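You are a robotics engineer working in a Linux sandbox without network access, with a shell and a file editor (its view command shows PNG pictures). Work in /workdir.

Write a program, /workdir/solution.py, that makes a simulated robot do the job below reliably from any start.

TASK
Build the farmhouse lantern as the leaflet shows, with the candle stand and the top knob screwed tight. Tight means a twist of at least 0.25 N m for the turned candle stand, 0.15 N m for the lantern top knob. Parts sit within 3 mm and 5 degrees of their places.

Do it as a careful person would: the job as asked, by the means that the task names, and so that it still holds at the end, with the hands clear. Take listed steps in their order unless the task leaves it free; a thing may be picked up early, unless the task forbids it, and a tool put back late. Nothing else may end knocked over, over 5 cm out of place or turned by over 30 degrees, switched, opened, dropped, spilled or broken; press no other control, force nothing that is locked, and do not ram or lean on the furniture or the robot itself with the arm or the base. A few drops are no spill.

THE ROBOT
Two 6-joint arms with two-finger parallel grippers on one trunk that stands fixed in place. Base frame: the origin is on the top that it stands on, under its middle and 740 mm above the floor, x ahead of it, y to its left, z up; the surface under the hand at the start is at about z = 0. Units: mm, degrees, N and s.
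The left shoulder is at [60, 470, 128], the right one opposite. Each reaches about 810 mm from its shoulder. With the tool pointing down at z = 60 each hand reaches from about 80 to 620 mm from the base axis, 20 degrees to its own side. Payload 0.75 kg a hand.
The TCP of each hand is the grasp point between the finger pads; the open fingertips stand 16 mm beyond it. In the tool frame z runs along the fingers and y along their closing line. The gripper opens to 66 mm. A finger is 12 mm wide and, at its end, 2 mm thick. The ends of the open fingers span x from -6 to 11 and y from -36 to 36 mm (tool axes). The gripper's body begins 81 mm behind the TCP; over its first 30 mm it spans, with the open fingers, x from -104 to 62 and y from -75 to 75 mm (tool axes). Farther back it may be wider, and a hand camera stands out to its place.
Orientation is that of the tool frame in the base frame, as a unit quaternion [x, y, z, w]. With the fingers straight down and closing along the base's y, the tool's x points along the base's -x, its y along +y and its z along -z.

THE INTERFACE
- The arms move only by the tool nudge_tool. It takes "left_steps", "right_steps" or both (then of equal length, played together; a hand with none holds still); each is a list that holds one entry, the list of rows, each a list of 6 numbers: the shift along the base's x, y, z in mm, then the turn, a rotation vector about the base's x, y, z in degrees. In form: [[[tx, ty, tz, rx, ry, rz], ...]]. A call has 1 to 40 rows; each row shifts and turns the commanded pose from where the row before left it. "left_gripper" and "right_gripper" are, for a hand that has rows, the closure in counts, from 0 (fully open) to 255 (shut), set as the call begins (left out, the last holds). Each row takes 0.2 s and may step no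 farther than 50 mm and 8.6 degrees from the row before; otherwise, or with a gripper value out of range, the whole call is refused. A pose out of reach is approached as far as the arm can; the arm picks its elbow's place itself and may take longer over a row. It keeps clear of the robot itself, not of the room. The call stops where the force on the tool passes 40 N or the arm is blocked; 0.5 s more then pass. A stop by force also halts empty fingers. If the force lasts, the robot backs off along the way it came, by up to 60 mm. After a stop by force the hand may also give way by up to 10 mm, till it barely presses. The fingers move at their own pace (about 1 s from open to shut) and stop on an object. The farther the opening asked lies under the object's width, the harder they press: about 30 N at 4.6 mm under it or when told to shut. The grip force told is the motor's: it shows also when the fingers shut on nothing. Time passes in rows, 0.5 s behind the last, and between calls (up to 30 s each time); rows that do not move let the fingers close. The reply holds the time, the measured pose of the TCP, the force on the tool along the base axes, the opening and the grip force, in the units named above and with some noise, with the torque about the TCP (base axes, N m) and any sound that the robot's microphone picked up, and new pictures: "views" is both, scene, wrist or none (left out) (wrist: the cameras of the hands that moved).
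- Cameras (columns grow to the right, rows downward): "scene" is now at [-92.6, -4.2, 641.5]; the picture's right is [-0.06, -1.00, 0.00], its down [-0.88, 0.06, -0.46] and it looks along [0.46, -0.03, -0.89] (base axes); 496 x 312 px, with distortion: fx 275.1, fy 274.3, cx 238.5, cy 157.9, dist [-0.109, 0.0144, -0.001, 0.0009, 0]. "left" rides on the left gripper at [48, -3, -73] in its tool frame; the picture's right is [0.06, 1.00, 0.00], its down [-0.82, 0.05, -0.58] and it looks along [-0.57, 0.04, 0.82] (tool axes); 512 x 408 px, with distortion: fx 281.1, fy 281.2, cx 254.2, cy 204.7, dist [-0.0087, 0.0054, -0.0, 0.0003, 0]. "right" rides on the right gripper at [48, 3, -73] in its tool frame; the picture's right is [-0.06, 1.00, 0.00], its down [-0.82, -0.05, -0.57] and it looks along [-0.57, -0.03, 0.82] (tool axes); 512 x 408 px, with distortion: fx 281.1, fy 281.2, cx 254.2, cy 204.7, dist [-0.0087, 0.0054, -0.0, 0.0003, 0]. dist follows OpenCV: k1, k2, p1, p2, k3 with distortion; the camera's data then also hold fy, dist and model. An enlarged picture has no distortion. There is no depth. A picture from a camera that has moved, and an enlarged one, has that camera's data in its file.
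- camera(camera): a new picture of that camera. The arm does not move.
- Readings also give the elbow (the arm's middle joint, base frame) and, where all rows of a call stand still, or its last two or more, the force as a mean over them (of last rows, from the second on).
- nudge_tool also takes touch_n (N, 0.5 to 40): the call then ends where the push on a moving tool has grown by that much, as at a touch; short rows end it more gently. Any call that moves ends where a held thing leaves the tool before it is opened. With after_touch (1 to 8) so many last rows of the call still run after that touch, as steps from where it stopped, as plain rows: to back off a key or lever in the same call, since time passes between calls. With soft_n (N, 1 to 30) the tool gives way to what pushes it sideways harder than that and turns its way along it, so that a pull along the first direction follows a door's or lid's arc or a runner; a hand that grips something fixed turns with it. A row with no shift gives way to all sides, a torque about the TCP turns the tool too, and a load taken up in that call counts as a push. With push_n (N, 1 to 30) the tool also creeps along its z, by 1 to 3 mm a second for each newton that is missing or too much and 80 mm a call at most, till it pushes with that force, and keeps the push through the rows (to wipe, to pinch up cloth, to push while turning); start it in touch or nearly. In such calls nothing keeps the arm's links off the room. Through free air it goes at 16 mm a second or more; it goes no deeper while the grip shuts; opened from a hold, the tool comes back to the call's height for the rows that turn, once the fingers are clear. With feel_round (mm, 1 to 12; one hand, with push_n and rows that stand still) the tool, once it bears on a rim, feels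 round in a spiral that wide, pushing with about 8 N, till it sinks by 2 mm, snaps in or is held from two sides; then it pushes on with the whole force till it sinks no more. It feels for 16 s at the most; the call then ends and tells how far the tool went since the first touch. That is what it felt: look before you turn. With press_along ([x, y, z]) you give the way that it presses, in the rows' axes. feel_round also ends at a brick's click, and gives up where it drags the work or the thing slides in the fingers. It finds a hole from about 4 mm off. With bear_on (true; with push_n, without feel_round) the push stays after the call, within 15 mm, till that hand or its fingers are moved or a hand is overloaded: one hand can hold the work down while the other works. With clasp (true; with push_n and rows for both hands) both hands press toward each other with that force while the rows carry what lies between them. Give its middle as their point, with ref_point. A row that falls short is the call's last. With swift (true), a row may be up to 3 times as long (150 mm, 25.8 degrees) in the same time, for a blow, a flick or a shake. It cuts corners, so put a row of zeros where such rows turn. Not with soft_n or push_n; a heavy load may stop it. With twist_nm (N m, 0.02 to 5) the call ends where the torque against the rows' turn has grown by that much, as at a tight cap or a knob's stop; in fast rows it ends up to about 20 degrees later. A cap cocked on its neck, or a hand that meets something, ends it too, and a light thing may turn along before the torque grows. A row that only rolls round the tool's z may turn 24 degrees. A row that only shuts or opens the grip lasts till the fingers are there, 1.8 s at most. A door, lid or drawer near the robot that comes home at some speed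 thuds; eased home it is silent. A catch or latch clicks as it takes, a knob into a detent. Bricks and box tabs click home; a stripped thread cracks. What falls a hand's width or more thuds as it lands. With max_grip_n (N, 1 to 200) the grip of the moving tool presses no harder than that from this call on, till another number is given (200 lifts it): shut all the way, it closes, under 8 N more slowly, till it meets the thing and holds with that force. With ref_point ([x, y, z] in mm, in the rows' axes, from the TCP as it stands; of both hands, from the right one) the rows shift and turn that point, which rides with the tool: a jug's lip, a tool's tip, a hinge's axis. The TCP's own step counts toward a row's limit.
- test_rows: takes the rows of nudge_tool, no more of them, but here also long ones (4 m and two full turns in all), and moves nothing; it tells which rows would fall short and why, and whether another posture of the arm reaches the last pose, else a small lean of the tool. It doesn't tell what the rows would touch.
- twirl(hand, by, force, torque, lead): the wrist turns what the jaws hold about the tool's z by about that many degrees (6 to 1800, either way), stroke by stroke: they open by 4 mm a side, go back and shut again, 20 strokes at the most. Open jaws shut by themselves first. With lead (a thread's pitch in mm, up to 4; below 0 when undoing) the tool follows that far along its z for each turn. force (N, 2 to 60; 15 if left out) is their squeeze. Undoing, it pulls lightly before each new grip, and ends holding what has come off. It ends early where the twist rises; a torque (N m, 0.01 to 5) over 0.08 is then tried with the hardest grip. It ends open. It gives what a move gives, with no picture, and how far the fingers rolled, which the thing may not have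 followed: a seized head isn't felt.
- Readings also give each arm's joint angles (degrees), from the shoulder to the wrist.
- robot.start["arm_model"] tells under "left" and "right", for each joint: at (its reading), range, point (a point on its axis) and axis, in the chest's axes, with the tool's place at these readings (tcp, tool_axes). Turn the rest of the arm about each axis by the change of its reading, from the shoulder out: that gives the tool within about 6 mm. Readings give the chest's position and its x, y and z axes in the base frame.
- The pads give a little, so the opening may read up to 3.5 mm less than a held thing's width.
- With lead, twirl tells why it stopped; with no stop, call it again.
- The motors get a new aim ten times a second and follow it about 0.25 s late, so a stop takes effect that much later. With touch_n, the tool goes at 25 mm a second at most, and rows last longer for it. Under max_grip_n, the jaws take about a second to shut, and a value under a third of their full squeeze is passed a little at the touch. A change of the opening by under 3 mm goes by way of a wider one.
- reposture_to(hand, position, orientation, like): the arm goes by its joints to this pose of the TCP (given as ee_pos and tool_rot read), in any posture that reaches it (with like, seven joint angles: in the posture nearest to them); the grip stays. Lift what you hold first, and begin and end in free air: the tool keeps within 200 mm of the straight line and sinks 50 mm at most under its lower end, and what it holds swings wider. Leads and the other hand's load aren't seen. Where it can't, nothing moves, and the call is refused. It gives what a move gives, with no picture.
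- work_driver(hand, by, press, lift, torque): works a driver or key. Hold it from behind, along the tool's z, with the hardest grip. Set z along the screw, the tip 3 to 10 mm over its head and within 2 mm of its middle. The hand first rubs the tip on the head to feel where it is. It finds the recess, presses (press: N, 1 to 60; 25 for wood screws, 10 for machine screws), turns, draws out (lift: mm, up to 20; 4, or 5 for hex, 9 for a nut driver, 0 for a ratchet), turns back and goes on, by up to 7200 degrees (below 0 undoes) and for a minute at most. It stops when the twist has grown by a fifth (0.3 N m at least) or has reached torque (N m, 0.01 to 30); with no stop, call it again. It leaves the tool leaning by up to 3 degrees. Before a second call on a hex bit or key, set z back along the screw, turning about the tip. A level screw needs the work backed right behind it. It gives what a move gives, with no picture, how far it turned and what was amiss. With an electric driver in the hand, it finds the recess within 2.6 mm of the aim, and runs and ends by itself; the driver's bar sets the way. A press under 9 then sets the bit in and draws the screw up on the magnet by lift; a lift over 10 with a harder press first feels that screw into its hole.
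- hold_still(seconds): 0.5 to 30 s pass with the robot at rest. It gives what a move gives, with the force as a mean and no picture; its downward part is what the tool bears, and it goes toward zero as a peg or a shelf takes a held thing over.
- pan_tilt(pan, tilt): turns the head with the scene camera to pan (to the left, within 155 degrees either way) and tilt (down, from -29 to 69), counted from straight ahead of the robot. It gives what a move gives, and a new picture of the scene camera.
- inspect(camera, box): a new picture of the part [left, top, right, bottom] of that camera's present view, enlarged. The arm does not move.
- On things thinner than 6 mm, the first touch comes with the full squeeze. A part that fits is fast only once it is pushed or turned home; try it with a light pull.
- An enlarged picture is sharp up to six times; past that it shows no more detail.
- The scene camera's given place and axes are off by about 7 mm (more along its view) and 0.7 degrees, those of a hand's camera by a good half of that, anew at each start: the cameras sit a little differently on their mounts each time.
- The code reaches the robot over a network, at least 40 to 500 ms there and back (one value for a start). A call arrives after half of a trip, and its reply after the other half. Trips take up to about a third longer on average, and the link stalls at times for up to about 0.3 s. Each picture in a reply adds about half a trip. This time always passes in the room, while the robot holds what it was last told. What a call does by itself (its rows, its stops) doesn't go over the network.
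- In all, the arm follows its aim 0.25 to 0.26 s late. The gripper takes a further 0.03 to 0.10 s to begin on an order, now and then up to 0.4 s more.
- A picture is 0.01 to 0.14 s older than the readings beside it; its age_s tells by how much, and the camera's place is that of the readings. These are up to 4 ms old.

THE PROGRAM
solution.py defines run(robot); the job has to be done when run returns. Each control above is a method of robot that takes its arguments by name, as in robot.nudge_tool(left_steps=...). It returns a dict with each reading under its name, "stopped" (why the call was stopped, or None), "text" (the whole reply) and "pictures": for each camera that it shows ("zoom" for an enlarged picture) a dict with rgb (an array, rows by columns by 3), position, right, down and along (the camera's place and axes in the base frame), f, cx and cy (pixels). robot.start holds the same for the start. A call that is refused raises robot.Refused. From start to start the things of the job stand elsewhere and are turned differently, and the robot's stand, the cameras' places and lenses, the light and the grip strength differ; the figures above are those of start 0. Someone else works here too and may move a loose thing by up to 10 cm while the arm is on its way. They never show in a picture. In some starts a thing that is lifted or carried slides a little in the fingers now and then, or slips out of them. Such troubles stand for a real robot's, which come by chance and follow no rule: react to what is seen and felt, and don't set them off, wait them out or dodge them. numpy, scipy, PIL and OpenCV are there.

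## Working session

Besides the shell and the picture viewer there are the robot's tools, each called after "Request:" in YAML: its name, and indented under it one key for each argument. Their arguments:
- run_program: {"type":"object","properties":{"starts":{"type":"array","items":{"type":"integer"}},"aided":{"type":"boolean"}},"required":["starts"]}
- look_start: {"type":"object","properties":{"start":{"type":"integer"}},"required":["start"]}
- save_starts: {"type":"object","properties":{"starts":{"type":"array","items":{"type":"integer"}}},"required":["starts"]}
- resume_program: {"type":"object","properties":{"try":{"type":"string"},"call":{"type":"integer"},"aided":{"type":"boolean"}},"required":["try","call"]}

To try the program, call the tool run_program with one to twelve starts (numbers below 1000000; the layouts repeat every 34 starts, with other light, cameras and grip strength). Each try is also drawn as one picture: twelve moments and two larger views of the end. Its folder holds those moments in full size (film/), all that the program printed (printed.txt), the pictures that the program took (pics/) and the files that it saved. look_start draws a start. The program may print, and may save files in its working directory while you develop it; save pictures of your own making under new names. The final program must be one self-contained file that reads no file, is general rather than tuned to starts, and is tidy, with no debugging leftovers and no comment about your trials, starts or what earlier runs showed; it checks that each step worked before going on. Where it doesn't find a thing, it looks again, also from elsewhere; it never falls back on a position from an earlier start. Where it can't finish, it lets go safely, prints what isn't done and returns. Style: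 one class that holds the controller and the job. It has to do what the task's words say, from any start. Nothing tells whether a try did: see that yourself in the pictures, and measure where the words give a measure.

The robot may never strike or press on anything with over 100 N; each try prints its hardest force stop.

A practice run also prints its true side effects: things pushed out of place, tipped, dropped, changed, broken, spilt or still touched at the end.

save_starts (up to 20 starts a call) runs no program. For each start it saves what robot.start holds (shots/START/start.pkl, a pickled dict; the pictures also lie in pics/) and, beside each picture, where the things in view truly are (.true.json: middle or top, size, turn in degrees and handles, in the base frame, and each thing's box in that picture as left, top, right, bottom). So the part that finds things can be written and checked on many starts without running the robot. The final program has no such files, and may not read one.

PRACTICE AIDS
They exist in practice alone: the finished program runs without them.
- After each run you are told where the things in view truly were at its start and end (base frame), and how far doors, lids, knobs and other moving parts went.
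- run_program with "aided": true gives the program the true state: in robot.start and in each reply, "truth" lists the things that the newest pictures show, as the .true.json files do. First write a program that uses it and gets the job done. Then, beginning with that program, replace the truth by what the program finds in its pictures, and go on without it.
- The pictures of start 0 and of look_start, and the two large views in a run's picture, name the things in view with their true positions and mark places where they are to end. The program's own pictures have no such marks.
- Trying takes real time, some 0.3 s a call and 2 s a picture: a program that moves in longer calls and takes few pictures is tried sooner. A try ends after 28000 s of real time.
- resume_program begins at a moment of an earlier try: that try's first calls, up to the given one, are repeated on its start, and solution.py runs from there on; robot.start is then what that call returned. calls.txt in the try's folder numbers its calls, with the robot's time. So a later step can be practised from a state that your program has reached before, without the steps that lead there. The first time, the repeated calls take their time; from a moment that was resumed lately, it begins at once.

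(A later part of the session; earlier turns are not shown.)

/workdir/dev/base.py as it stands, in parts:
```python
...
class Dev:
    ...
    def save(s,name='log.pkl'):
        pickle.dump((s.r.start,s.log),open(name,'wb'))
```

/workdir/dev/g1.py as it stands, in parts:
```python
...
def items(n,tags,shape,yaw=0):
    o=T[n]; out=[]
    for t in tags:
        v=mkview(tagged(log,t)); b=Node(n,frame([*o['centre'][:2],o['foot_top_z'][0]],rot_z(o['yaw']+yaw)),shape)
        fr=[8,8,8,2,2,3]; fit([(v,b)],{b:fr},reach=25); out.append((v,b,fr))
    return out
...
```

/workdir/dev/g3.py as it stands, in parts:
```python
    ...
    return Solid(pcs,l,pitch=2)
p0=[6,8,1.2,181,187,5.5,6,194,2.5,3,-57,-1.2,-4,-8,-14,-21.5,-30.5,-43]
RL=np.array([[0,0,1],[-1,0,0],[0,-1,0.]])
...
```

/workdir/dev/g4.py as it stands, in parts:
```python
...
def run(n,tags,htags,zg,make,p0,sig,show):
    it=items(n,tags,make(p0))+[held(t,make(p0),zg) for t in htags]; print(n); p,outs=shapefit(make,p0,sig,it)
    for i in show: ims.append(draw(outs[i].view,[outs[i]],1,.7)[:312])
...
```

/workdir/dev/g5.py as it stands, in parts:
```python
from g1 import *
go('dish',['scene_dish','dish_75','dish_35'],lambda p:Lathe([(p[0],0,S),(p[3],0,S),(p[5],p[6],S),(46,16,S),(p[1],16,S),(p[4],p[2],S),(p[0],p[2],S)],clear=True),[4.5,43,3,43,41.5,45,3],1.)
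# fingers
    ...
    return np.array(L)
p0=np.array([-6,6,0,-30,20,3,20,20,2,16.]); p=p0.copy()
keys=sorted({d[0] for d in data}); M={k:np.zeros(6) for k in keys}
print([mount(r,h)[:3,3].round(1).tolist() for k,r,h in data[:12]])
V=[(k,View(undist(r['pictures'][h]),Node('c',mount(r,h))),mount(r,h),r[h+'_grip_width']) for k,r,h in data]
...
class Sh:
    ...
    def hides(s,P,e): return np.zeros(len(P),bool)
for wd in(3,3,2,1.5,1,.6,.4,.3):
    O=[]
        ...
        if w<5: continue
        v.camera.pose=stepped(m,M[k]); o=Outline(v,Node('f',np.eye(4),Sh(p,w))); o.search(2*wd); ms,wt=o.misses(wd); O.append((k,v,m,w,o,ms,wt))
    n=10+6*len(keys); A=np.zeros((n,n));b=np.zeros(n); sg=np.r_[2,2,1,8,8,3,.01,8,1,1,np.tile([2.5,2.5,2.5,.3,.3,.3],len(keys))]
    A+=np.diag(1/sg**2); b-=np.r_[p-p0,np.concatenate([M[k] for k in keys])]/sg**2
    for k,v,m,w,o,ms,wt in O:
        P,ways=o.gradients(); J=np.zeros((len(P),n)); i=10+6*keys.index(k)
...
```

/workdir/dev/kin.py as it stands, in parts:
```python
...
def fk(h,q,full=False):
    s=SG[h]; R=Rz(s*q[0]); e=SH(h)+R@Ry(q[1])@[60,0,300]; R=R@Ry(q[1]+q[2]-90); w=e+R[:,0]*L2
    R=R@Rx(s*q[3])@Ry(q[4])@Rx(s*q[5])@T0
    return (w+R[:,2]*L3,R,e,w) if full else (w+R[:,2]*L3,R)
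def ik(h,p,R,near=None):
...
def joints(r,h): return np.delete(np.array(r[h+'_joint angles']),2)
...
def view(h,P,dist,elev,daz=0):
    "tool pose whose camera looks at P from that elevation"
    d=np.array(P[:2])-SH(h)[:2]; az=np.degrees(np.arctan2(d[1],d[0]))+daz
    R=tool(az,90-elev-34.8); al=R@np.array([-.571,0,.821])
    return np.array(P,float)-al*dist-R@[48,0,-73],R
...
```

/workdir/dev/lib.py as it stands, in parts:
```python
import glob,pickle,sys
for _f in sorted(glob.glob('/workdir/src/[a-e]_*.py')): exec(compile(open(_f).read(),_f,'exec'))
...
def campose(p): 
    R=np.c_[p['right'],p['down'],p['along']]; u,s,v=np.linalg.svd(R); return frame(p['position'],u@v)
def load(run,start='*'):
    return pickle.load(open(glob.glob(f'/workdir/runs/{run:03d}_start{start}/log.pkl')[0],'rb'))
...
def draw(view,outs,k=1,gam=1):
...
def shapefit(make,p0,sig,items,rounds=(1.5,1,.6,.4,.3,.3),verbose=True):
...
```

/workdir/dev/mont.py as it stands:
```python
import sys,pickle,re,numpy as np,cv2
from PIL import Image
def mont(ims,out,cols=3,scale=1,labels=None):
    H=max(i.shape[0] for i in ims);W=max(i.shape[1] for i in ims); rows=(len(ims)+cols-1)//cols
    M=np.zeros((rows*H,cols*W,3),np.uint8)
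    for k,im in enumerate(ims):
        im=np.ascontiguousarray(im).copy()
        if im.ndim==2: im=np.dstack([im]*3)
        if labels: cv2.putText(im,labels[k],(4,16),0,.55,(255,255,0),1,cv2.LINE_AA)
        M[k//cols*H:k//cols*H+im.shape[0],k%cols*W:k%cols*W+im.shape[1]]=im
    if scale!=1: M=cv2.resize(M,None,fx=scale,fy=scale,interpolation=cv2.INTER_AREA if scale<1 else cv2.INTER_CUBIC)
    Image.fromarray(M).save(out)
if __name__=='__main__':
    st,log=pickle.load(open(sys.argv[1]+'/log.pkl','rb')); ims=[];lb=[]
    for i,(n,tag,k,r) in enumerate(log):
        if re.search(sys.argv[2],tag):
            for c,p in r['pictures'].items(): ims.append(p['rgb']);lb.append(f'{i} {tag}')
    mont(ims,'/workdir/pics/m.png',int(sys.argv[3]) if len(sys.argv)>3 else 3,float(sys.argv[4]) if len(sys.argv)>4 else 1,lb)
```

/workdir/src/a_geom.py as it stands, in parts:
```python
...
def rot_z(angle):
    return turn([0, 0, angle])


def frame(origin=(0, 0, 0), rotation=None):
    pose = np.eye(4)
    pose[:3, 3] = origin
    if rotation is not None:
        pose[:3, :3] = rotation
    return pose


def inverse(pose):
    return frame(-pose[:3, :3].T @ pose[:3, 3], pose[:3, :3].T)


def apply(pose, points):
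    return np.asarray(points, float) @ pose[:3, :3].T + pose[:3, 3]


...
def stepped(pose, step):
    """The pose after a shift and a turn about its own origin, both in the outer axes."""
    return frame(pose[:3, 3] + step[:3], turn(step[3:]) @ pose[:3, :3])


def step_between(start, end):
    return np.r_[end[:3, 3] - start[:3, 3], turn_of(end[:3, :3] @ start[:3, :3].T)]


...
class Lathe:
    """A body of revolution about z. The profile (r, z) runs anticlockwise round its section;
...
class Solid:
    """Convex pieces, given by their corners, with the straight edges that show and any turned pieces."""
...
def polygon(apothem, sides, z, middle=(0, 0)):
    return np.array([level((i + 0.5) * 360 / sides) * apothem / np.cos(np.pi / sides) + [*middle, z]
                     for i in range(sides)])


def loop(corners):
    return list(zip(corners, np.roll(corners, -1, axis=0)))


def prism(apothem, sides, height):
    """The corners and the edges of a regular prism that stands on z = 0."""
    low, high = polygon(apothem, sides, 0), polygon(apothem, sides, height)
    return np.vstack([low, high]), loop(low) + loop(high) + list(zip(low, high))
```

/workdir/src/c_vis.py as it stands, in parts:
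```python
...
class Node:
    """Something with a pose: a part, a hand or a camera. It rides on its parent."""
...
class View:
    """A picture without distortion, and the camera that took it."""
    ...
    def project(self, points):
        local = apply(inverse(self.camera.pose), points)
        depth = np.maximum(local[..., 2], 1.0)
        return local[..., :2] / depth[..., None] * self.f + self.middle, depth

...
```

View /workdir/pics/m.png

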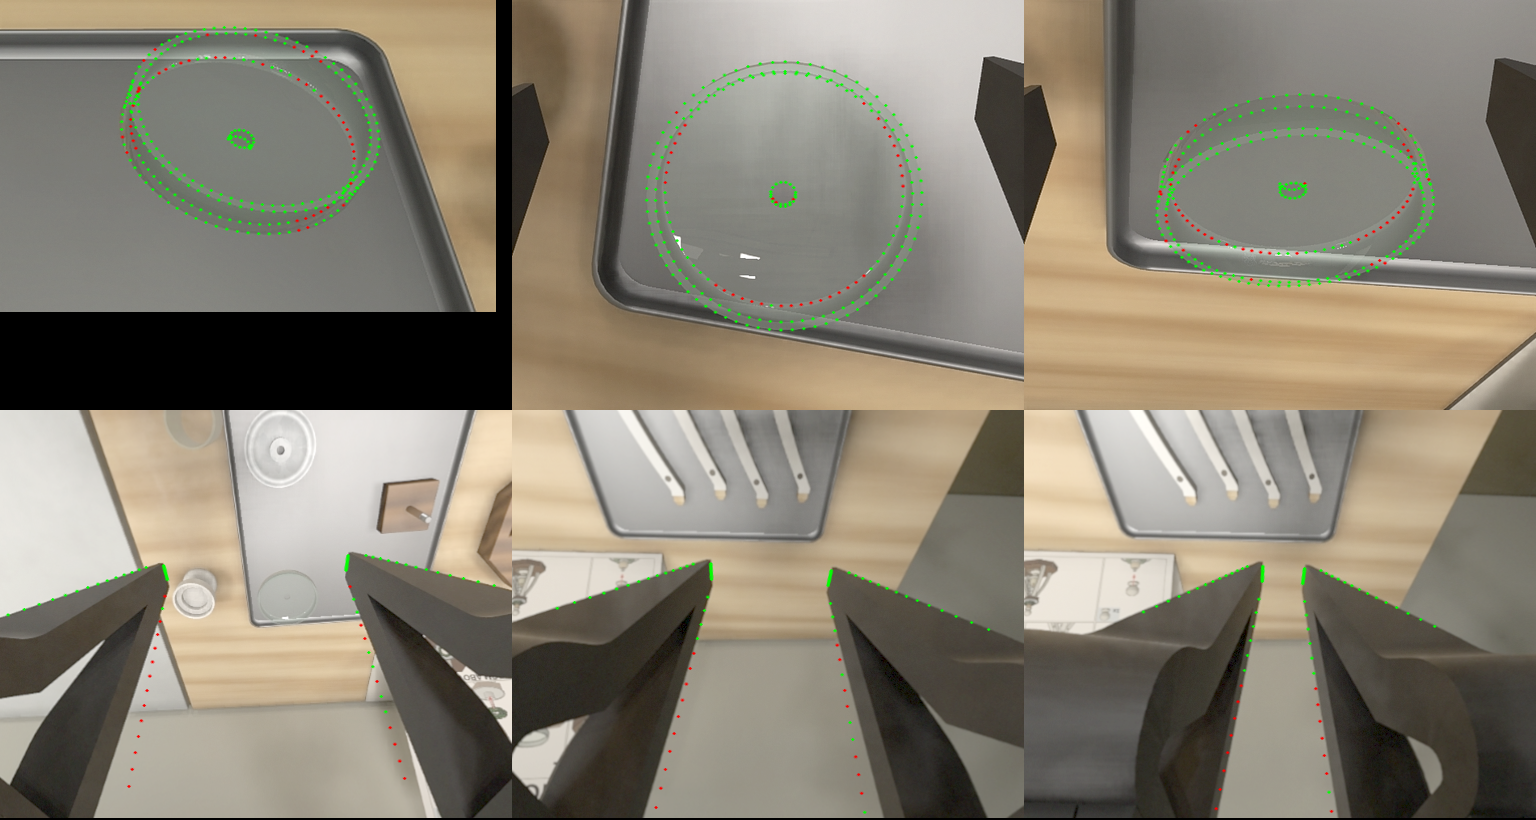

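```bash
cd /workdir/dev; python3 - <<'E'
s=open('g5.py').read()
s=s.replace("p0=np.array([-6,6,0,-30,20,3,20,20,2,16.])","p0=np.array([-1,10,0.3,-21,20,5,20,21,2.5,15.5])")
s=s.replace("[4.5,43,3,43,41.5,45,3],1.)","[4.5,43,3,43,40,45,1.5],1.)")
s=s.replace("v.camera.pose=stepped(m,M[k]); o=Outline","v.camera.pose=stepped(m,M[k])\n        if wd==3.1:\n            fit([(v,Node('f',np.eye(4),Sh(p,w)))],{v.camera:[3,3,3,.3,.3,.3]},reach=8); M[k]=step_between(m,v.camera.pose)\n        o=Outline").replace("for wd in(3,3,","for wd in(3.1,2,1,3.1,")
s=s.replace("print([mount","0 and print([mount")
open('g5.py','w').write(s)
E
python3 g5.py; python3 -c "
from PIL import Image
Image.open('/workdir/pics/m.png').crop((0,408,1536,816)).save('/workdir/pics/m.png')"
```

```text
dish
[ 4.48 42.96  3.64 43.   40.35 44.6   1.47] 
 sd [0.07 0.05 0.11 1.   0.08 0.15 0.21] 
 support [0.81, 0.78, 0.8]
[65.9, 40.1, 14.0, 0.2, 65.9]
[  0.88  10.45   0.   -19.35  20.     5.64  20.    21.21   2.67  15.56]
[2.   0.12 0.43 0.01 0.02 0.06] [3.14 2.37 3.88 0.25 0.16 0.28]
{(0, 'left'): array([-2.2, -0.2,  2.9, -0.2,  0.1,  0.2]), (0, 'right'): array([ 2.2,  0.5, -4.2,  0.3, -0.1,  0.2]), (2, 'left'): array([ 4.8,  0.3, -5.6,  0.3,  0.2, -0. ]), (2, 'right'): array([ 1.9, -1.6,  1.7, -0.4, -0.1,  0.3]), (9, 'left'): array([ 1.7, -1.3,  4.2, -0.2,  0.3, -0.3]), (9, 'right'): array([ 0.9, -1.9, -0.5,  0.4,  0.2, -0. ])}
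[1.0, 1.0, 1.0, 1.0, 1.0, 1.0, 1.0, 1.0, 1.0, 1.0, 0.9, 1.0, 1.0, 1.0, 1.0, 1.0, 1.0, 1.0, 1.0, 1.0, 1.0, 1.0, 1.0, 1.0, 1.0, 1.0, 1.0, 1.0, 1.0, 1.0, 1.0, 1.0, 1.0, 1.0, 1.0, 1.0, 1.0, 1.0, 1.0, 1.0, 1.0, 1.0, 1.0, 1.0, 1.0, 1.0, 1.0, 1.0, 1.0, 1.0]
```

View /workdir/pics/m.png

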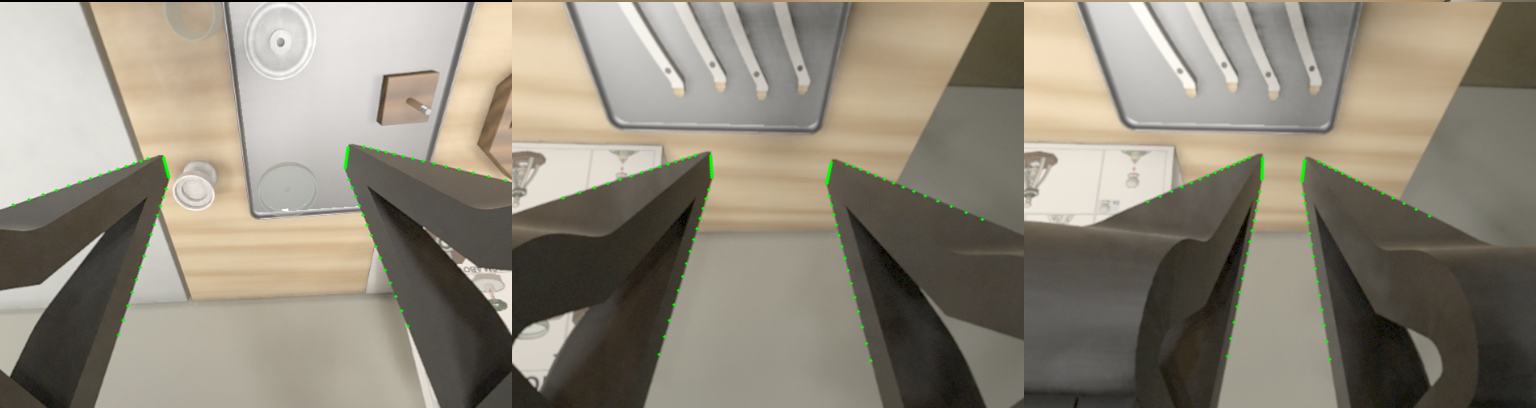

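```bash
cd /workdir; cat > src/b_parts.py <<'E'

# ---------------------------------------------------------------- the parts and the hand

RING = "ring"
FLOOR_TOP, STUD_TOP, MORTISE_RADIUS = 26.0, 43.0, 72.8
BLOCK_TOP, ROD_TOP = 19.0, 68.0
RIB_HEIGHTS = [0, 24, 40, 56, 72, 90, 110, 130, 155, 181.6, 187]
RIB_MIDDLES = [0, 0, -1.0, -4.0, -8.2, -13.9, -21.5, -30.2, -42.4, -56.8, -56.8]


def rectangle(x, half_x, half_y, z):
    return box([x - half_x, x + half_x], [-half_y, half_y], [z])[[0, 1, 3, 2]]


def bolt(foot, top):
    return Lathe([(0, foot), (4, foot, RING), (4, top - 1), (3, top, RING), (0, top)])


def floor_shape():
    corners, lines = prism(95, 8, FLOOR_TOP)
    for angle in (0, 90, 180, 270):
        lines += loop(rectangle(MORTISE_RADIUS, 6.9, 8.9, FLOOR_TOP - 0.25) @ rot_z(angle).T)
    return Solid([corners], lines, [bolt(FLOOR_TOP, STUD_TOP)])


def block_shape():
    corners, lines = prism(29, 4, BLOCK_TOP)
    return Solid([corners], lines, [bolt(BLOCK_TOP, ROD_TOP)], pitch=2.0)


def rib_shape():
    """A rib stands on its foot at the origin and bends toward -x."""
    body = [rectangle(0, 4.9, 6.6, 0), rectangle(0, 6.2, 8, 1.4)]
    body += [rectangle(x, 6.2, 8, z) for x, z in zip(RIB_MIDDLES[1:], RIB_HEIGHTS[1:])]
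    tenon = [rectangle(RIB_MIDDLES[-1], half, half, z) for half, z in ((5.45, 187), (5.45, 194), (2.5, 200))]
    pieces, lines = [], loop(body[0]) + loop(body[-1]) + loop(tenon[-1])
    for sections in (body, tenon):
        for low, high in zip(sections, sections[1:]):
            pieces.append(np.vstack([low, high]))
            lines += list(zip(low, high))
    return Solid(pieces, lines)


SHAPES = {
    "floor": floor_shape(),
    "block": block_shape(),
    "rib": rib_shape(),
    "dish": Lathe([(4.5, 0, RING), (43, 0), (44.6, 1.5, RING), (46, 16, RING), (43, 16, RING), (40.4, 3.2, RING),
                   (4.5, 3.2, RING)], clear=True),
    "stand": Lathe([(0, 12), (4.3, 12), (4.3, 0, RING), (26, 0, RING), (26, 4.9), (21.4, 10), (13.6, 14.4), (11.3, 19),
                    (11.3, 25), (12.7, 30.2), (29, 40, RING), (29, 54, RING), (26.4, 54, RING), (26.4, 46.3, RING),
                    (18.2, 46.3, RING), (18.2, 40, RING), (0, 40)]),
    "votive": Lathe([(0, 0), (15.5, 0), (17, 1.1), (17, 42, RING), (14.5, 42, RING), (14.5, 39.6), (2, 39.6),
                     (3.8, 44.5), (2.4, 52), (0, 57)]),
    "chimney": Lathe([(22.1, 0, RING), (24.5, 0, RING), (24.5, 62, RING), (22.1, 62, RING)], clear=True),
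    "roof": Lathe([(4.5, 0), (41.5, 0, RING), (41.5, 3, RING), (12, 3, RING), (12, 18, RING), (4.5, 18, RING)]),
    "ring": Lathe([(21 + 6.3 * np.cos(a), 7 + 6.3 * np.sin(a)) for a in np.radians(np.arange(-90, 270, 30))]),
    "bead": Lathe([(4.5, 0, RING), (6.9, 0.8), (10.2, 3), (11.95, 6.3), (12.5, 10), (11.95, 13.7), (10.2, 17),
                   (6.9, 19.2), (4.5, 20, RING)], pitch=1.5),
    "knob": Lathe([(0, 10), (4.2, 10), (4.2, 0, RING), (13.6, 0, RING), (13.6, 3.9, RING), (11.6, 5), (8.6, 8), (9.7, 12),
                   (12.8, 16), (15.55, 20), (15.55, 28), (14.05, 32), (9.9, 36), (5.2, 38.8), (0, 40)], pitch=1.5),
}


def hand_pieces(opening):
    """The hand as convex pieces in the tool frame: two fingers, their carriages, rail, motor, camera and bracket."""
    pieces = []
    for side in (1, -1):
        inner = opening / 2
        finger = np.vstack([box([-2, 9], [inner, inner + 2.7], [16]), box([-21, 22], [inner + 4, inner + 22], [-30]),
                            box([-31, 30], [inner + 7, inner + 30], [-58])])
        pieces += [finger * [1, side, 1], box([-31, 30], [inner + 7, inner + 30], [-81, -58]) * [1, side, 1]]
    return pieces + [box([-24, 24], [-64, 64], [-112, -81]), box([-36, 24], [-32, 32], [-215, -112]),
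                     box([24, 62], [-16, 16], [-102, -68]), box([-112, -24], [-25, 25], [-132, -80])]


class Fingers(Solid):
    """The fingers as their own camera sees them."""

    def __init__(self, opening):
        lines = []
        for side in (1, -1):
            tip, heel, outer_tip, back, outer_back = (
                np.array([x, side * (opening / 2 + y), z]) for x, y, z in
                ((-1.1, 0, 15.3), (8.45, 0, 15.3), (8.45, 2.7, 15.3), (-21.35, 5.65, -40.3), (18, 21.2, -30.3)))
            lines += [(tip, back), (tip, heel), (outer_tip, outer_back)]
        super().__init__(hand_pieces(opening)[:4], lines, pitch=1.5)

    def hides(self, points, eye, margin=1.0):
        return super().hides(points, eye, margin)

E
cat >> dev/lib.py <<'E'
def undist(p):
    if 'dist' not in p: return p
    K=np.array([[p['f'],0,p['cx']],[0,p['fy'],p['cy']],[0,0,1]]); K2=K.copy(); K2[1,1]=p['f']
    q=dict(p); q['rgb']=cv2.undistort(p['rgb'],K,np.array(p['dist']),None,K2); return q
def toolpose(r,h): return frame(r[h+'_ee_pos'],Rotation.from_quat(r[h+'_tool_rot']).as_matrix())
def mount(r,h): return inverse(toolpose(r,h))@campose(r['pictures'][h])
class Lines:
    def __init__(s,sh): s.edges=sh.edges
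    def hides(s,P,e): return np.zeros(len(P),bool)
E
cat > dev/c1.py <<'E'
from lib import *
import kin
D={};ims=[]
for k,fp in((9,frame([263,11,0],rot_z(-166))),(2,frame([287,127,0],rot_z(-173)))):
    st,log=load(6,k); floor=Node('floor',fp,SHAPES['floor'])
    for h in('left','right'):
        rs=[r for n,t,kk,r in log if t=='fing_'+h]; hand=Node('h',np.eye(4)); m0=mount(rs[0],h); cam=Node('c',m0,None,hand)
        prs=[(View(undist(r['pictures'][h]),cam),Node('f',np.eye(4),Lines(Fingers(r[h+'_grip_width'])),hand)) for r in rs[:3]]
        o=fit(prs,{cam:[3,3,3,.3,.3,.3]},reach=9); print(k,h,'mount',step_between(m0,cam.local),[x.support for x in o])
        rows=[]; hand.shape=Fingers(65.8)
        for i,(n,t,kk,r) in enumerate(log):
            if t!='cal_'+h: continue
            rd=campose(r['pictures'][h])@inverse(m0); hand.pose=rd; v=View(undist(r['pictures'][h]),cam)
            fit([(v,floor)],{hand:[8,8,8,3,3,3]},[hand],reach=35,widths=(8,5,3)); o=fit([(v,floor)],{hand:[8,8,8,3,3,3]},[hand],reach=8)[0]
            q=kin.ik(h,rd[:3,3],rd[:3,:3],kin.joints(r,h)); qp=kin.joints([x[3] for x in log[:i] if h+'_ee_pos' in x[3]][-1],h)
            rows.append(dict(q=q if q is not None else kin.joints(r,h),qp=qp,rd=rd,true=hand.pose,sup=o.support,n=len(o.points),v=v,r=r))
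            if len(rows) in(3,12): ims.append(draw(v,[o],1,.7))
        D[k,h]=(rows,cam.local); print(np.array([x['sup'] for x in rows]).round(1))
        E=np.array([step_between(x['rd'],x['true']) for x in rows]); print(E.mean(0),E.std(0))
pickle.dump(D,open('cal.pkl','wb'))
mont(ims,'/workdir/pics/m.png',4,.8)
E
cd dev; time python3 c1.py
```

```text
9 left mount [-0.11 -1.23  3.91 -0.22  0.27 -0.3 ] [1.0, 1.0, 1.0]
[0.8 0.8 0.7 0.8 0.7 0.8 0.8 0.8 0.7 0.7 0.8 0.8 0.8 0.8 0.8 0.7 0.7 0.8 0.8 0.7 0.7 0.8 0.8 0.8 0.8 0.7]
[ 3.14  0.8  -4.72  2.1  -2.04 -0.61] [2.15 1.45 2.46 0.41 0.6  0.62]
9 right mount [-1.39 -1.8  -0.62  0.39  0.22  0.04] [1.0, 0.9871794871794872, 1.0]
[0.7 0.8 0.7 0.7 0.7 0.7 0.7 0.8 0.8 0.8 0.7 0.8 0.7 0.8 0.7 0.7 0.7 0.7 0.8 0.8 0.8 0.8 0.8 0.7 0.8 0.8]
[-2.87  1.18 -1.28  1.77  2.1  -4.94] [2.74 1.38 2.46 0.72 0.87 0.52]
2 left mount [ 2.71  0.23 -5.92  0.25  0.25  0.01] [0.9870967741935484, 0.9935897435897436, 0.9871794871794872]
[0.7 0.8 0.7 0.8 0.8 0.8 0.8 0.8 0.8 0.8 0.8 0.8 0.8 0.8 0.9 0.6 0.7 0.8 0.8 0.8 0.8 0.7 0.8 0.7 0.8 0.8]
[ 1.64 -1.53 -4.56  0.98 -2.21 -5.27] [1.4  1.87 1.55 0.95 0.84 0.49]
2 right mount [-0.06 -1.26  1.34 -0.32 -0.11  0.38] [1.0, 0.9871794871794872, 1.0]
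[0.8 0.8 0.8 0.8 0.7 0.8 0.8 0.7 0.7 0.7 0.8 0.8 0.7 0.8 0.8 0.8 0.8 0.8 0.8 0.8 0.8 0.8 0.7 0.8 0.9 0.8]
[-2.9   4.38 -5.1  -0.4  -1.72  1.55] [1.21 1.29 1.12 0.43 0.33 0.19]
real	0m27.074s
user	0m10.696s
sys	0m4.875s
```

View /workdir/pics/m.png

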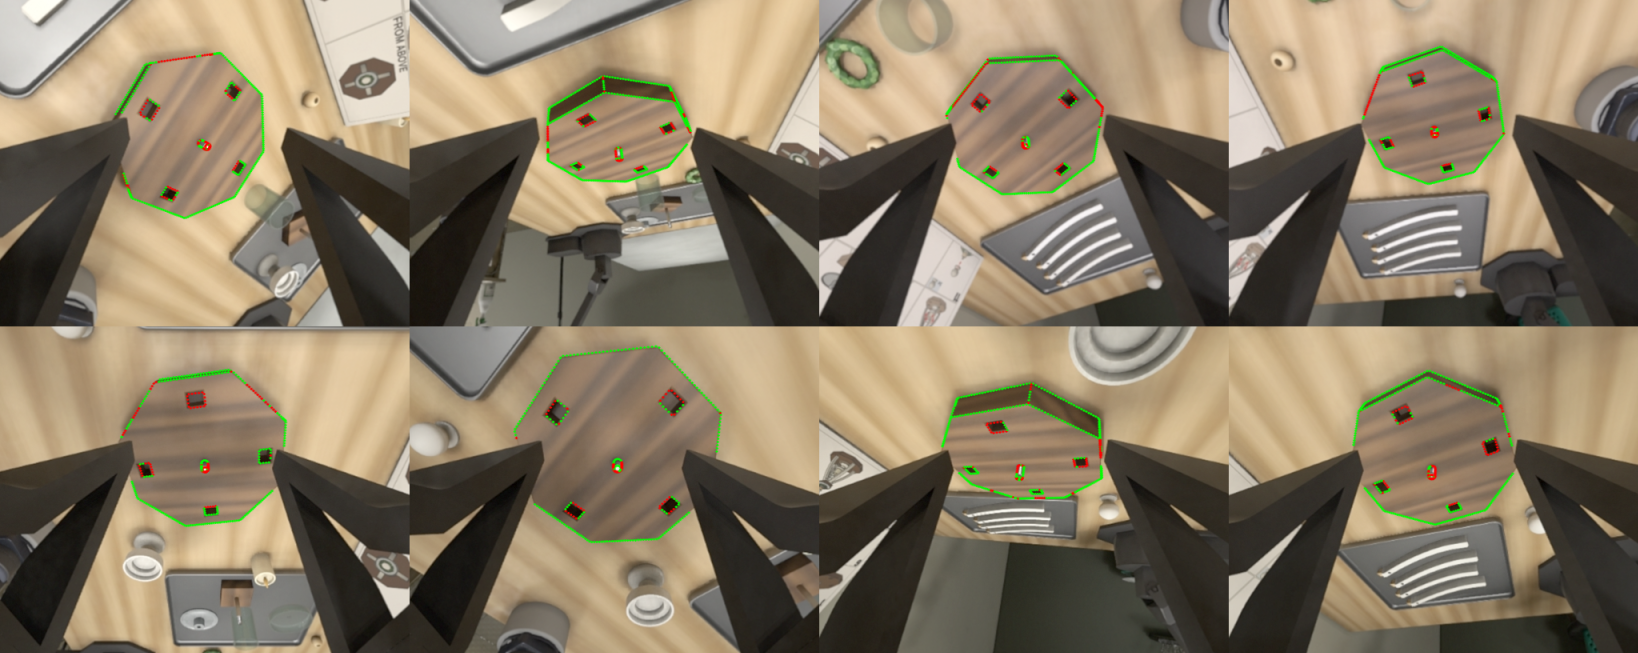

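```bash
cd /workdir/dev; export OMP_NUM_THREADS=1 OPENBLAS_NUM_THREADS=1; cat > g6.py <<'E'
from lib import *
D=pickle.load(open('cal.pkl','rb')); FP={9:frame([263,11,0],rot_z(-166)),2:frame([287,127,0],rot_z(-173))}
def floor(p):
    h,rm,mx,my,dz,ab,sh,ad=p
    lo=polygon(ab,8,0); hi=polygon(95,8,h)
    s=1/np.cos(np.pi/4); t=ad*s-95
    hi=np.array([q for a in(0,90,180,270) for q in np.array([[95,-t,h],[95,t,h]])@rot_z(a).T]); lo=hi*[ab/95,ab/95,0]
    l=loop(lo)+loop(hi)+list(zip(lo,hi))
    for a in(0,90,180,270): l+=loop(rectangle(rm,mx,my,h-dz)@rot_z(a).T)
    s=Solid([np.vstack([lo,hi-[0,0,2]])],l,[bolt(h,sh)],pitch=4); return s
p0=[26,72.8,6.7,8.7,1.2,95,43,95]; it=[]
for (k,h),(rows,m) in D.items():
    for x in rows[::2]:
        v=x['v']; v.camera=Node('c',x['true']@m); it.append((v,Node('f',FP[k],floor(p0)),[2,2,2,1,1,1]))
p,outs=shapefit(floor,p0,[1,1,1,1,1,1,2,1],it,rounds=(1.5,1.2,1,.8,.6,.5,.5),verbose=False); print(p,np.mean([o.support for o in outs]))
ims=[]
for o in outs[1:40:7]:
    c=(o.view.project(apply(o.body.pose,[0,0,26]))[0]*3).astype(int); im=np.pad(draw(o.view,[o],3,.7),((400,400),(400,400),(0,0))); ims.append(im[c[1]+150:c[1]+650,c[0]+100:c[0]+700])
mont(ims,'/workdir/pics/m.png',3,1)
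E
time python3 g6.py
```

```text
[26.15 74.06  6.68  8.74  0.95 94.91 40.01 95.03] 0.7900128179948738
real	0m13.979s
user	0m6.043s
sys	0m1.932s
```

View /workdir/pics/m.png

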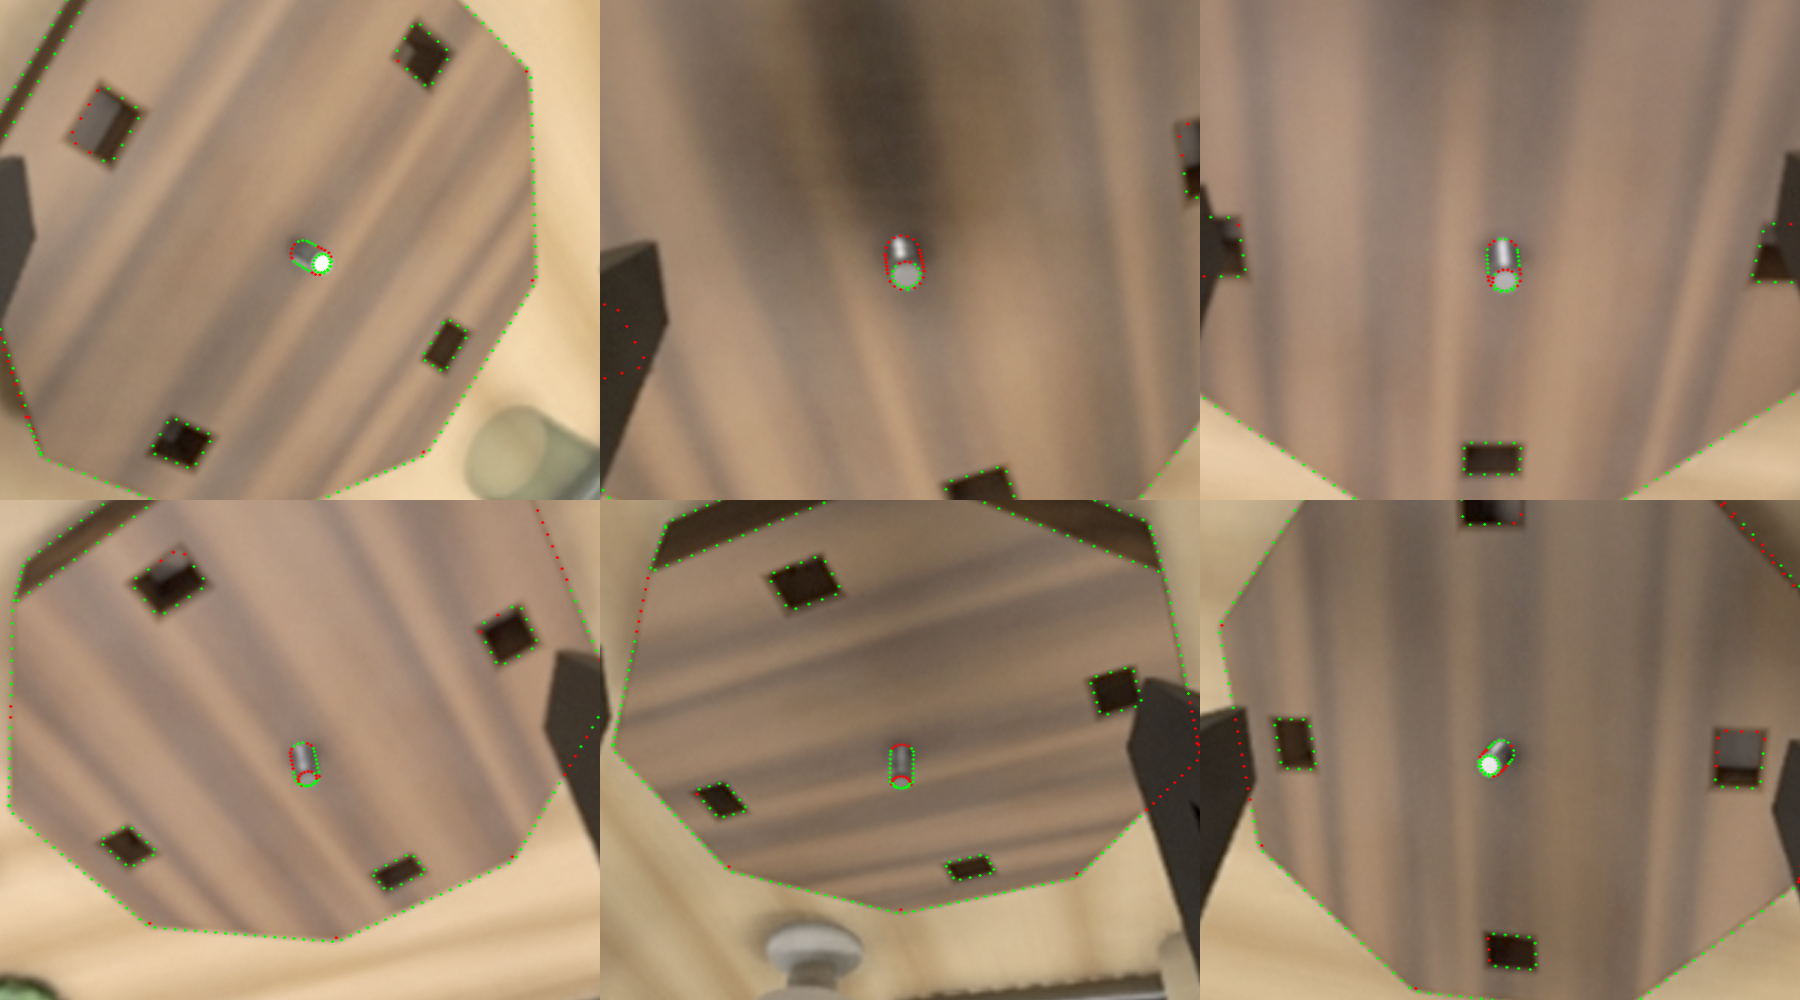

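```bash
cd /workdir/dev; export OMP_NUM_THREADS=1 OPENBLAS_NUM_THREADS=1; sed -i 's/= 26.0, 43.0, 72.8/= 26.0, 40.0, 74.0/; s/MORTISE_RADIUS, 6.9, 8.9, FLOOR_TOP - 0.25/MORTISE_RADIUS, 6.7, 8.7, FLOOR_TOP - 1.1/; s/    return Solid(\[corners\], lines, \[bolt(FLOOR_TOP, STUD_TOP)\])/    return Solid([corners - (corners[:, 2:] > 0) * UP], lines, [bolt(FLOOR_TOP, STUD_TOP)])/' ../src/b_parts.py
sed -i 's/^import glob,pickle,sys/import os\nos.environ["OMP_NUM_THREADS"]=os.environ["OPENBLAS_NUM_THREADS"]="1"\nimport glob,pickle,sys/' lib.py
cat > g7.py <<'E'
from g1 import *
src=open('g4.py').read().split("def stand")[0]; exec(src)
def block(p):
    c,l=prism(29,4,p[0])
    for a in(0,90,180,270): l+=loop(rectangle(p[3],p[4]+p[5],p[4]+p[5],0)@rot_z(a).T)
    return Solid([c],l,[Lathe([(0,p[0]),(4,p[0],S),(4,p[1]-p[2]),(4-p[2],p[1],S),(0,p[1])])],pitch=2)
run('block',['scene_block','block_75','block_35'],['side_block','side2_block','under_block'],20,block,[19,66.5,1,17.2,6,2.5],[1,2,.5,1,.0,2],[0,2,3,5])
mont(ims,'/workdir/pics/m.png',4,.9)
E
python3 g7.py; python3 c1.py | grep -v '^\[0'; cat > c2.py <<'E'
from lib import *
import kin
D=pickle.load(open('cal.pkl','rb')); FP={9:frame([263,11,0]),2:frame([287,127,0])}
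def FK(h,q): p,R=kin.fk(h,q); return frame(p,R)
def grav(h,q):
    def U(q):
        p,R,e,w=kin.fk(h,q,True); return 9.81e-3*(0.8*(e[2]*.68)+0.7*(e[2]+w[2])/2+.15*w[2]+0.75*(w+R[:,2]*85-R[:,0]*12)[2])
    return np.array([(U(q+d*.01)-U(q-d*.01))/np.radians(.02) for d in np.eye(6)])
for key,(rows,m) in D.items():
    k,h=key; G=[grav(h,x['q']) for x in rows]; F=FP[k]
    for name in('off','off+flex','off+flex+tool','off+flex+play','off+flex+dir'):
        def res(p):
            out=[]
            for x,g in zip(rows,G):
                dq=p[:6].copy()
                if 'flex' in name: dq-=p[6:12]*g
                if 'play' in name: dq-=p[12:18]*np.tanh(g/.03)
                if 'dir' in name: dq-=p[12:18]*np.sign(x['q']-x['qp'])
                T=FK(h,x['q']+dq)
                if 'tool' in name: T=T@stepped(np.eye(4),p[12:18])
                T=stepped(F,np.r_[p[18:20],0,0,0,p[20]])@inverse(F)@T
                c=inverse(T)@F; e=step_between(x['true']@frame(c[:3,3]),T@frame(c[:3,3])); out.append(e*[1,1,1,4,4,4])
            return np.r_[np.ravel(out),p[:18]*.05,p[18:]*2]
        s=least_squares(res,np.zeros(21)); E=s.fun[:-21].reshape(-1,6)/[1,1,1,4,4,4]
        print(key,name.ljust(14),'rms',E.std(0),'off',s.x[:6].round(1),'flex',s.x[7:11].round(2),'x',s.x[12:18].round(1) if name.count('+')>1 else '')
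E
python3 c2.py
```

```text
block
[19.17 67.79  1.11 18.09  6.    2.49] 
 sd [0.08 0.17 0.06 0.08 0.   0.05] 
 support [0.99, 0.98, 0.99, 0.96, 0.82, 0.91]
9 left mount [-0.11 -1.23  3.91 -0.22  0.27 -0.3 ] [1.0, 1.0, 1.0]
[ 3.05  1.34 -5.14  1.94 -2.06 -0.61] [1.89 1.14 2.45 0.38 0.59 0.62]
9 right mount [-1.39 -1.8  -0.62  0.39  0.22  0.04] [1.0, 0.9871794871794872, 1.0]
[-2.93  0.57 -1.88  1.94  2.07 -4.96] [2.88 1.14 2.44 0.71 0.84 0.5 ]
2 left mount [ 2.71  0.23 -5.92  0.25  0.25  0.01] [0.9870967741935484, 0.9935897435897436, 0.9871794871794872]
[ 1.3  -1.2  -5.13  0.89 -2.32 -5.3 ] [0.96 1.56 1.52 0.86 0.88 0.49]
2 right mount [-0.06 -1.26  1.34 -0.32 -0.11  0.38] [1.0, 0.9871794871794872, 1.0]
[-2.9   4.13 -5.24 -0.32 -1.72  1.55] [1.19 1.16 1.09 0.36 0.32 0.18]
(9, 'left') off            rms [1.33 0.9  0.78 0.24 0.32 0.19] off [ 0.7  0.4  0.2 -2.9  0.3 -0.2] flex [-0. -0. -0.  0.] x 
(9, 'left') off+flex       rms [1.23 0.9  0.46 0.29 0.3  0.19] off [ 0.7  1.1  1.1 -2.9  0.3 -0.3] flex [-0.07 -0.33 -0.64  0.29] x 
(9, 'left') off+flex+tool  rms [0.3  0.39 0.34 0.2  0.17 0.1 ] off [ 0.7  0.8 -0.6 -2.9  0.6  0. ] flex [-0.04  0.1   0.12  0.22] x [-0.6 -0.6  1.6  0.1 -0.3 -0. ]
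(9, 'left') off+flex+play  rms [1.24 0.86 0.41 0.26 0.28 0.19] off [ 0.7  0.5  0.4 -2.9  0.3 -0.3] flex [-0.06 -0.25  0.14  0.92] x [-0.   0.5  0.4 -0.1 -0.2 -0.3]
(9, 'left') off+flex+dir   rms [1.21 0.91 0.45 0.29 0.3  0.19] off [ 0.7  1.1  1.  -2.9  0.3 -0.3] flex [-0.07 -0.31 -0.7   0.24] x [ 0.  0. -0.  0.  0. -0.]
(9, 'right') off            rms [0.58 0.63 0.48 0.24 0.28 0.12] off [-0.5 -0.3  0.7  2.3 -1.5  4.5] flex [-0.  0. -0. -0.] x 
(9, 'right') off+flex       rms [0.7  0.66 0.37 0.23 0.28 0.13] off [-0.5 -0.8 -0.3  2.3 -1.6  4.4] flex [ 0.06  0.33 -0.04 -0.66] x 
(9, 'right') off+flex+tool  rms [0.46 0.48 0.37 0.15 0.18 0.08] off [-0.6 -0.9  0.6  2.3 -1.5  2.2] flex [ 0.05  0.09  0.35 -0.13] x [ 1.5 -0.   1.8 -0.  -0.4  2.2]
(9, 'right') off+flex+play  rms [0.76 0.65 0.43 0.22 0.25 0.13] off [-0.5 -0.5 -0.5  2.3 -1.6  4.5] flex [0.07 0.56 0.26 0.17] x [-0.  -0.5 -0.5 -0.1 -0.1 -0.3]
(9, 'right') off+flex+dir   rms [0.66 0.66 0.37 0.23 0.27 0.13] off [-0.5 -0.8 -0.2  2.2 -1.6  4.5] flex [ 0.06  0.3  -0.03 -0.63] x [-0.  0.  0. -0.  0. -0.]
(2, 'left') off            rms [0.68 0.63 0.34 0.21 0.23 0.16] off [ 1.1  0.2  0.5 -2.3 -1.2 -4.6] flex [ 0.  0. -0.  0.] x 
(2, 'left') off+flex       rms [0.68 0.54 0.31 0.2  0.22 0.18] off [ 1.1  0.1 -0.8 -2.3 -1.3 -4.6] flex [ 0.01  0.36 -0.31 -0.45] x 
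(2, 'left') off+flex+tool  rms [0.31 0.29 0.37 0.14 0.14 0.1 ] off [ 1.1 -0.1 -1.5 -2.3 -1.  -2.2] flex [ 0.04  0.51  0.28 -0.04] x [-0.5  0.   1.9  0.2 -0.2  2.2]
(2, 'left') off+flex+play  rms [0.68 0.58 0.33 0.19 0.21 0.17] off [ 1.1  0.1 -0.4 -2.3 -1.3 -4.6] flex [0.02 0.36 0.   0.13] x [-0.   0.1 -0.4 -0.1 -0.1 -0.3]
(2, 'left') off+flex+dir   rms [0.64 0.53 0.34 0.2  0.21 0.17] off [ 1.1  0.1 -0.8 -2.3 -1.3 -4.6] flex [ 0.01  0.38 -0.41 -0.37] x [ 0.  0.  0.  0. -0. -0.]
(2, 'right') off            rms [1.1  0.92 0.64 0.11 0.15 0.14] off [ 0.6  0.8 -0.4 -1.1 -0.4 -1.8] flex [-0.  0. -0.  0.] x 
(2, 'right') off+flex       rms [0.8  0.81 0.53 0.12 0.14 0.18] off [ 0.6  1.  -1.6 -1.1 -0.5 -1.7] flex [-0.02  0.29 -0.86 -0.12] x 
(2, 'right') off+flex+tool  rms [0.31 0.22 0.3  0.12 0.13 0.11] off [ 0.6  0.5 -0.3 -1.  -0.4 -1. ] flex [-0.01  0.02 -0.06  0.06] x [-1.  -1.1  3.1 -0.  -0.1 -1. ]
(2, 'right') off+flex+play  rms [0.8  0.79 0.53 0.12 0.13 0.18] off [ 0.6  0.5 -0.9 -1.1 -0.7 -1.7] flex [-0.02  0.32 -0.67 -0.24] x [ 0.   0.5 -0.9 -0.   0.2 -0.1]
(2, 'right') off+flex+dir   rms [0.8  0.8  0.5  0.13 0.14 0.16] off [ 0.6  1.  -1.8 -1.1 -0.5 -1.7] flex [-0.02  0.35 -0.94 -0.11] x [ 0.   0.  -0.   0.1 -0.  -0. ]
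```

```bash
cd /workdir/dev
cat > c3.py <<'E'
from lib import *
import kin
for run,k in((6,9),(6,2),(5,0),(4,0)):
    st,log=load(run,k)
    for h in('left','right'):
        T=toolpose(st,h); qp=kin.joints(st,h); X=[]
        for n,t,kk,r in log:
            if n!='nudge_tool' or h+'_steps' not in kk: continue
            for row in kk[h+'_steps'][0]: T=stepped(T,np.array(row))
            m=toolpose(r,h); qm=kin.ik(h,m[:3,3],m[:3,:3],kin.joints(r,h)); qc=kin.ik(h,T[:3,3],T[:3,:3],kin.joints(r,h))
            if qm is None or qc is None: continue
            if not any(kk[h+'_steps'][0][-1]) and abs(qm[4])>25: X.append(np.r_[qc-qm,qm-qp,qm])
            qp=qm
        X=np.array(X)
        if len(X)<10: continue
        s=''
        for j in range(6):
            a=X[X[:,6+j]>2,j]; b=X[X[:,6+j]<-2,j]; s+='| %.2f±%.2f %.2f±%.2f '%(a.mean(),a.std(),b.mean(),b.std())
        print(run,k,h[0],s)
        if (run,k,h)==(6,9,'right'): print(np.c_[X[:14,:6],X[:14,6:12].round(0),X[:14,13:15].round(0)])
E
python3 c3.py 2>/dev/null
sed -i 's/,-57,-1.2/,-56,-1.2/' g3.py; python3 g3.py | tail -3
```

```text
6 9 l | 0.32±0.35 0.01±0.35 | -0.19±0.93 -1.49±0.55 | 0.89±0.66 0.42±1.37 | 0.25±0.90 -0.39±0.77 | -1.02±1.03 -0.86±0.72 | 0.03±0.68 0.12±0.59 
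6 9 r | -0.15±0.20 -0.19±0.28 | -0.35±0.93 -1.79±0.77 | 0.52±0.57 0.03±1.58 | 0.64±0.69 -0.25±1.00 | -0.36±1.12 -0.94±1.07 | -0.35±0.77 -0.02±0.61 
[[  0.2    0.44  -1.21  -0.7    0.09   0.18  71.    40.   -12.    -2.   -23.    -1.     6.    88.  ]
 [  0.14   0.34  -1.2   -0.3    0.61  -0.02  -2.    10.    -8.     2.     2.    -4.    16.    80.  ]
 [  0.09  -1.32  -0.58  -0.21   0.3    0.14   2.    -2.    -5.    -0.    10.    11.    14.    75.  ]
 [  0.01   0.31  -0.17   0.05   0.18   0.17   1.     4.     3.    -1.   -10.    12.    18.    77.  ]
 [ -0.1    0.3   -1.03   0.38   0.49   0.09   3.     7.    -8.    -1.     3.    34.    25.    70.  ]
 [ -0.39   0.3   -0.91   0.82   0.03  -0.19   0.     1.    -1.     0.     0.     6.    27.    69.  ]
 [ -0.18   0.29  -1.16   0.73   0.66   0.     0.     1.   -12.     3.    13.     4.    28.    56.  ]
 [ -0.14   0.44  -0.48   0.44   0.29  -0.29  -7.     1.     2.     7.    -2.   -13.    28.    59.  ]
 [  0.26  -1.43  -0.47  -0.51   0.22  -0.14   1.     0.    -0.   -11.     5.   -57.    29.    58.  ]
 [  0.05  -1.47  -0.69  -0.26   0.28  -0.25  -4.    -2.   -10.     2.    12.   -12.    26.    49.  ]
 [  0.17   0.06  -0.67  -0.91   0.08  -0.3    0.    15.   -15.    -0.     4.   -13.    41.    34.  ]
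 [ -0.04  -1.48   0.36  -0.6   -0.49  -0.01  -2.   -24.    30.     1.   -16.     2.    17.    64.  ]
 [ -0.08  -2.54   4.14  -0.43  -3.51  -0.22  -2.    29.   -36.     2.     5.   -86.    46.    28.  ]
 [  0.23  -2.46   1.14  -0.36  -1.51   0.03 -27.    -8.    31.    30.   -11.     7.    37.    59.  ]]
6 2 l | 0.21±0.39 0.06±0.48 | 0.24±0.72 -0.85±0.65 | 0.56±0.65 0.15±0.99 | -0.01±0.82 -0.26±1.17 | -0.84±1.10 -0.89±0.97 | 0.34±0.74 -0.22±0.85 
6 2 r | 0.13±0.34 0.07±0.33 | -0.28±1.12 -1.62±0.80 | 1.15±1.09 0.10±1.60 | -0.34±0.87 -0.51±1.48 | -0.80±1.54 -1.56±1.23 | 0.61±1.42 -0.18±0.92 
5 0 r | 0.60±0.34 -0.23±0.06 | 0.07±0.48 nan±nan | -0.49±0.26 -0.28±0.23 | 0.01±0.11 -0.50±0.55 | 0.21±0.15 -0.58±0.90 | -1.08±0.82 -0.28±0.61 
4 0 r | nan±nan nan±nan | 0.51±0.32 -0.01±0.08 | 0.83±1.05 nan±nan | nan±nan nan±nan | nan±nan -0.95±1.09 | nan±nan nan±nan 
[  6.2    7.9    1.36 181.77 187.19   5.47   5.29 194.22   2.67   2.72 -56.    -0.87  -3.82  -7.88 -13.52 -21.   -29.57 -41.66] 
 sd [0.02 0.11 0.08 0.25 0.23 0.08 0.2  0.35 0.17 0.35 0.01 0.07 0.08 0.09 0.09 0.1  0.12 0.13] 
 support [0.89, 0.89, 0.87, 0.96, 0.87, 0.99, 1.0, 0.99, 0.99, 0.97, 0.98, 0.92]
```

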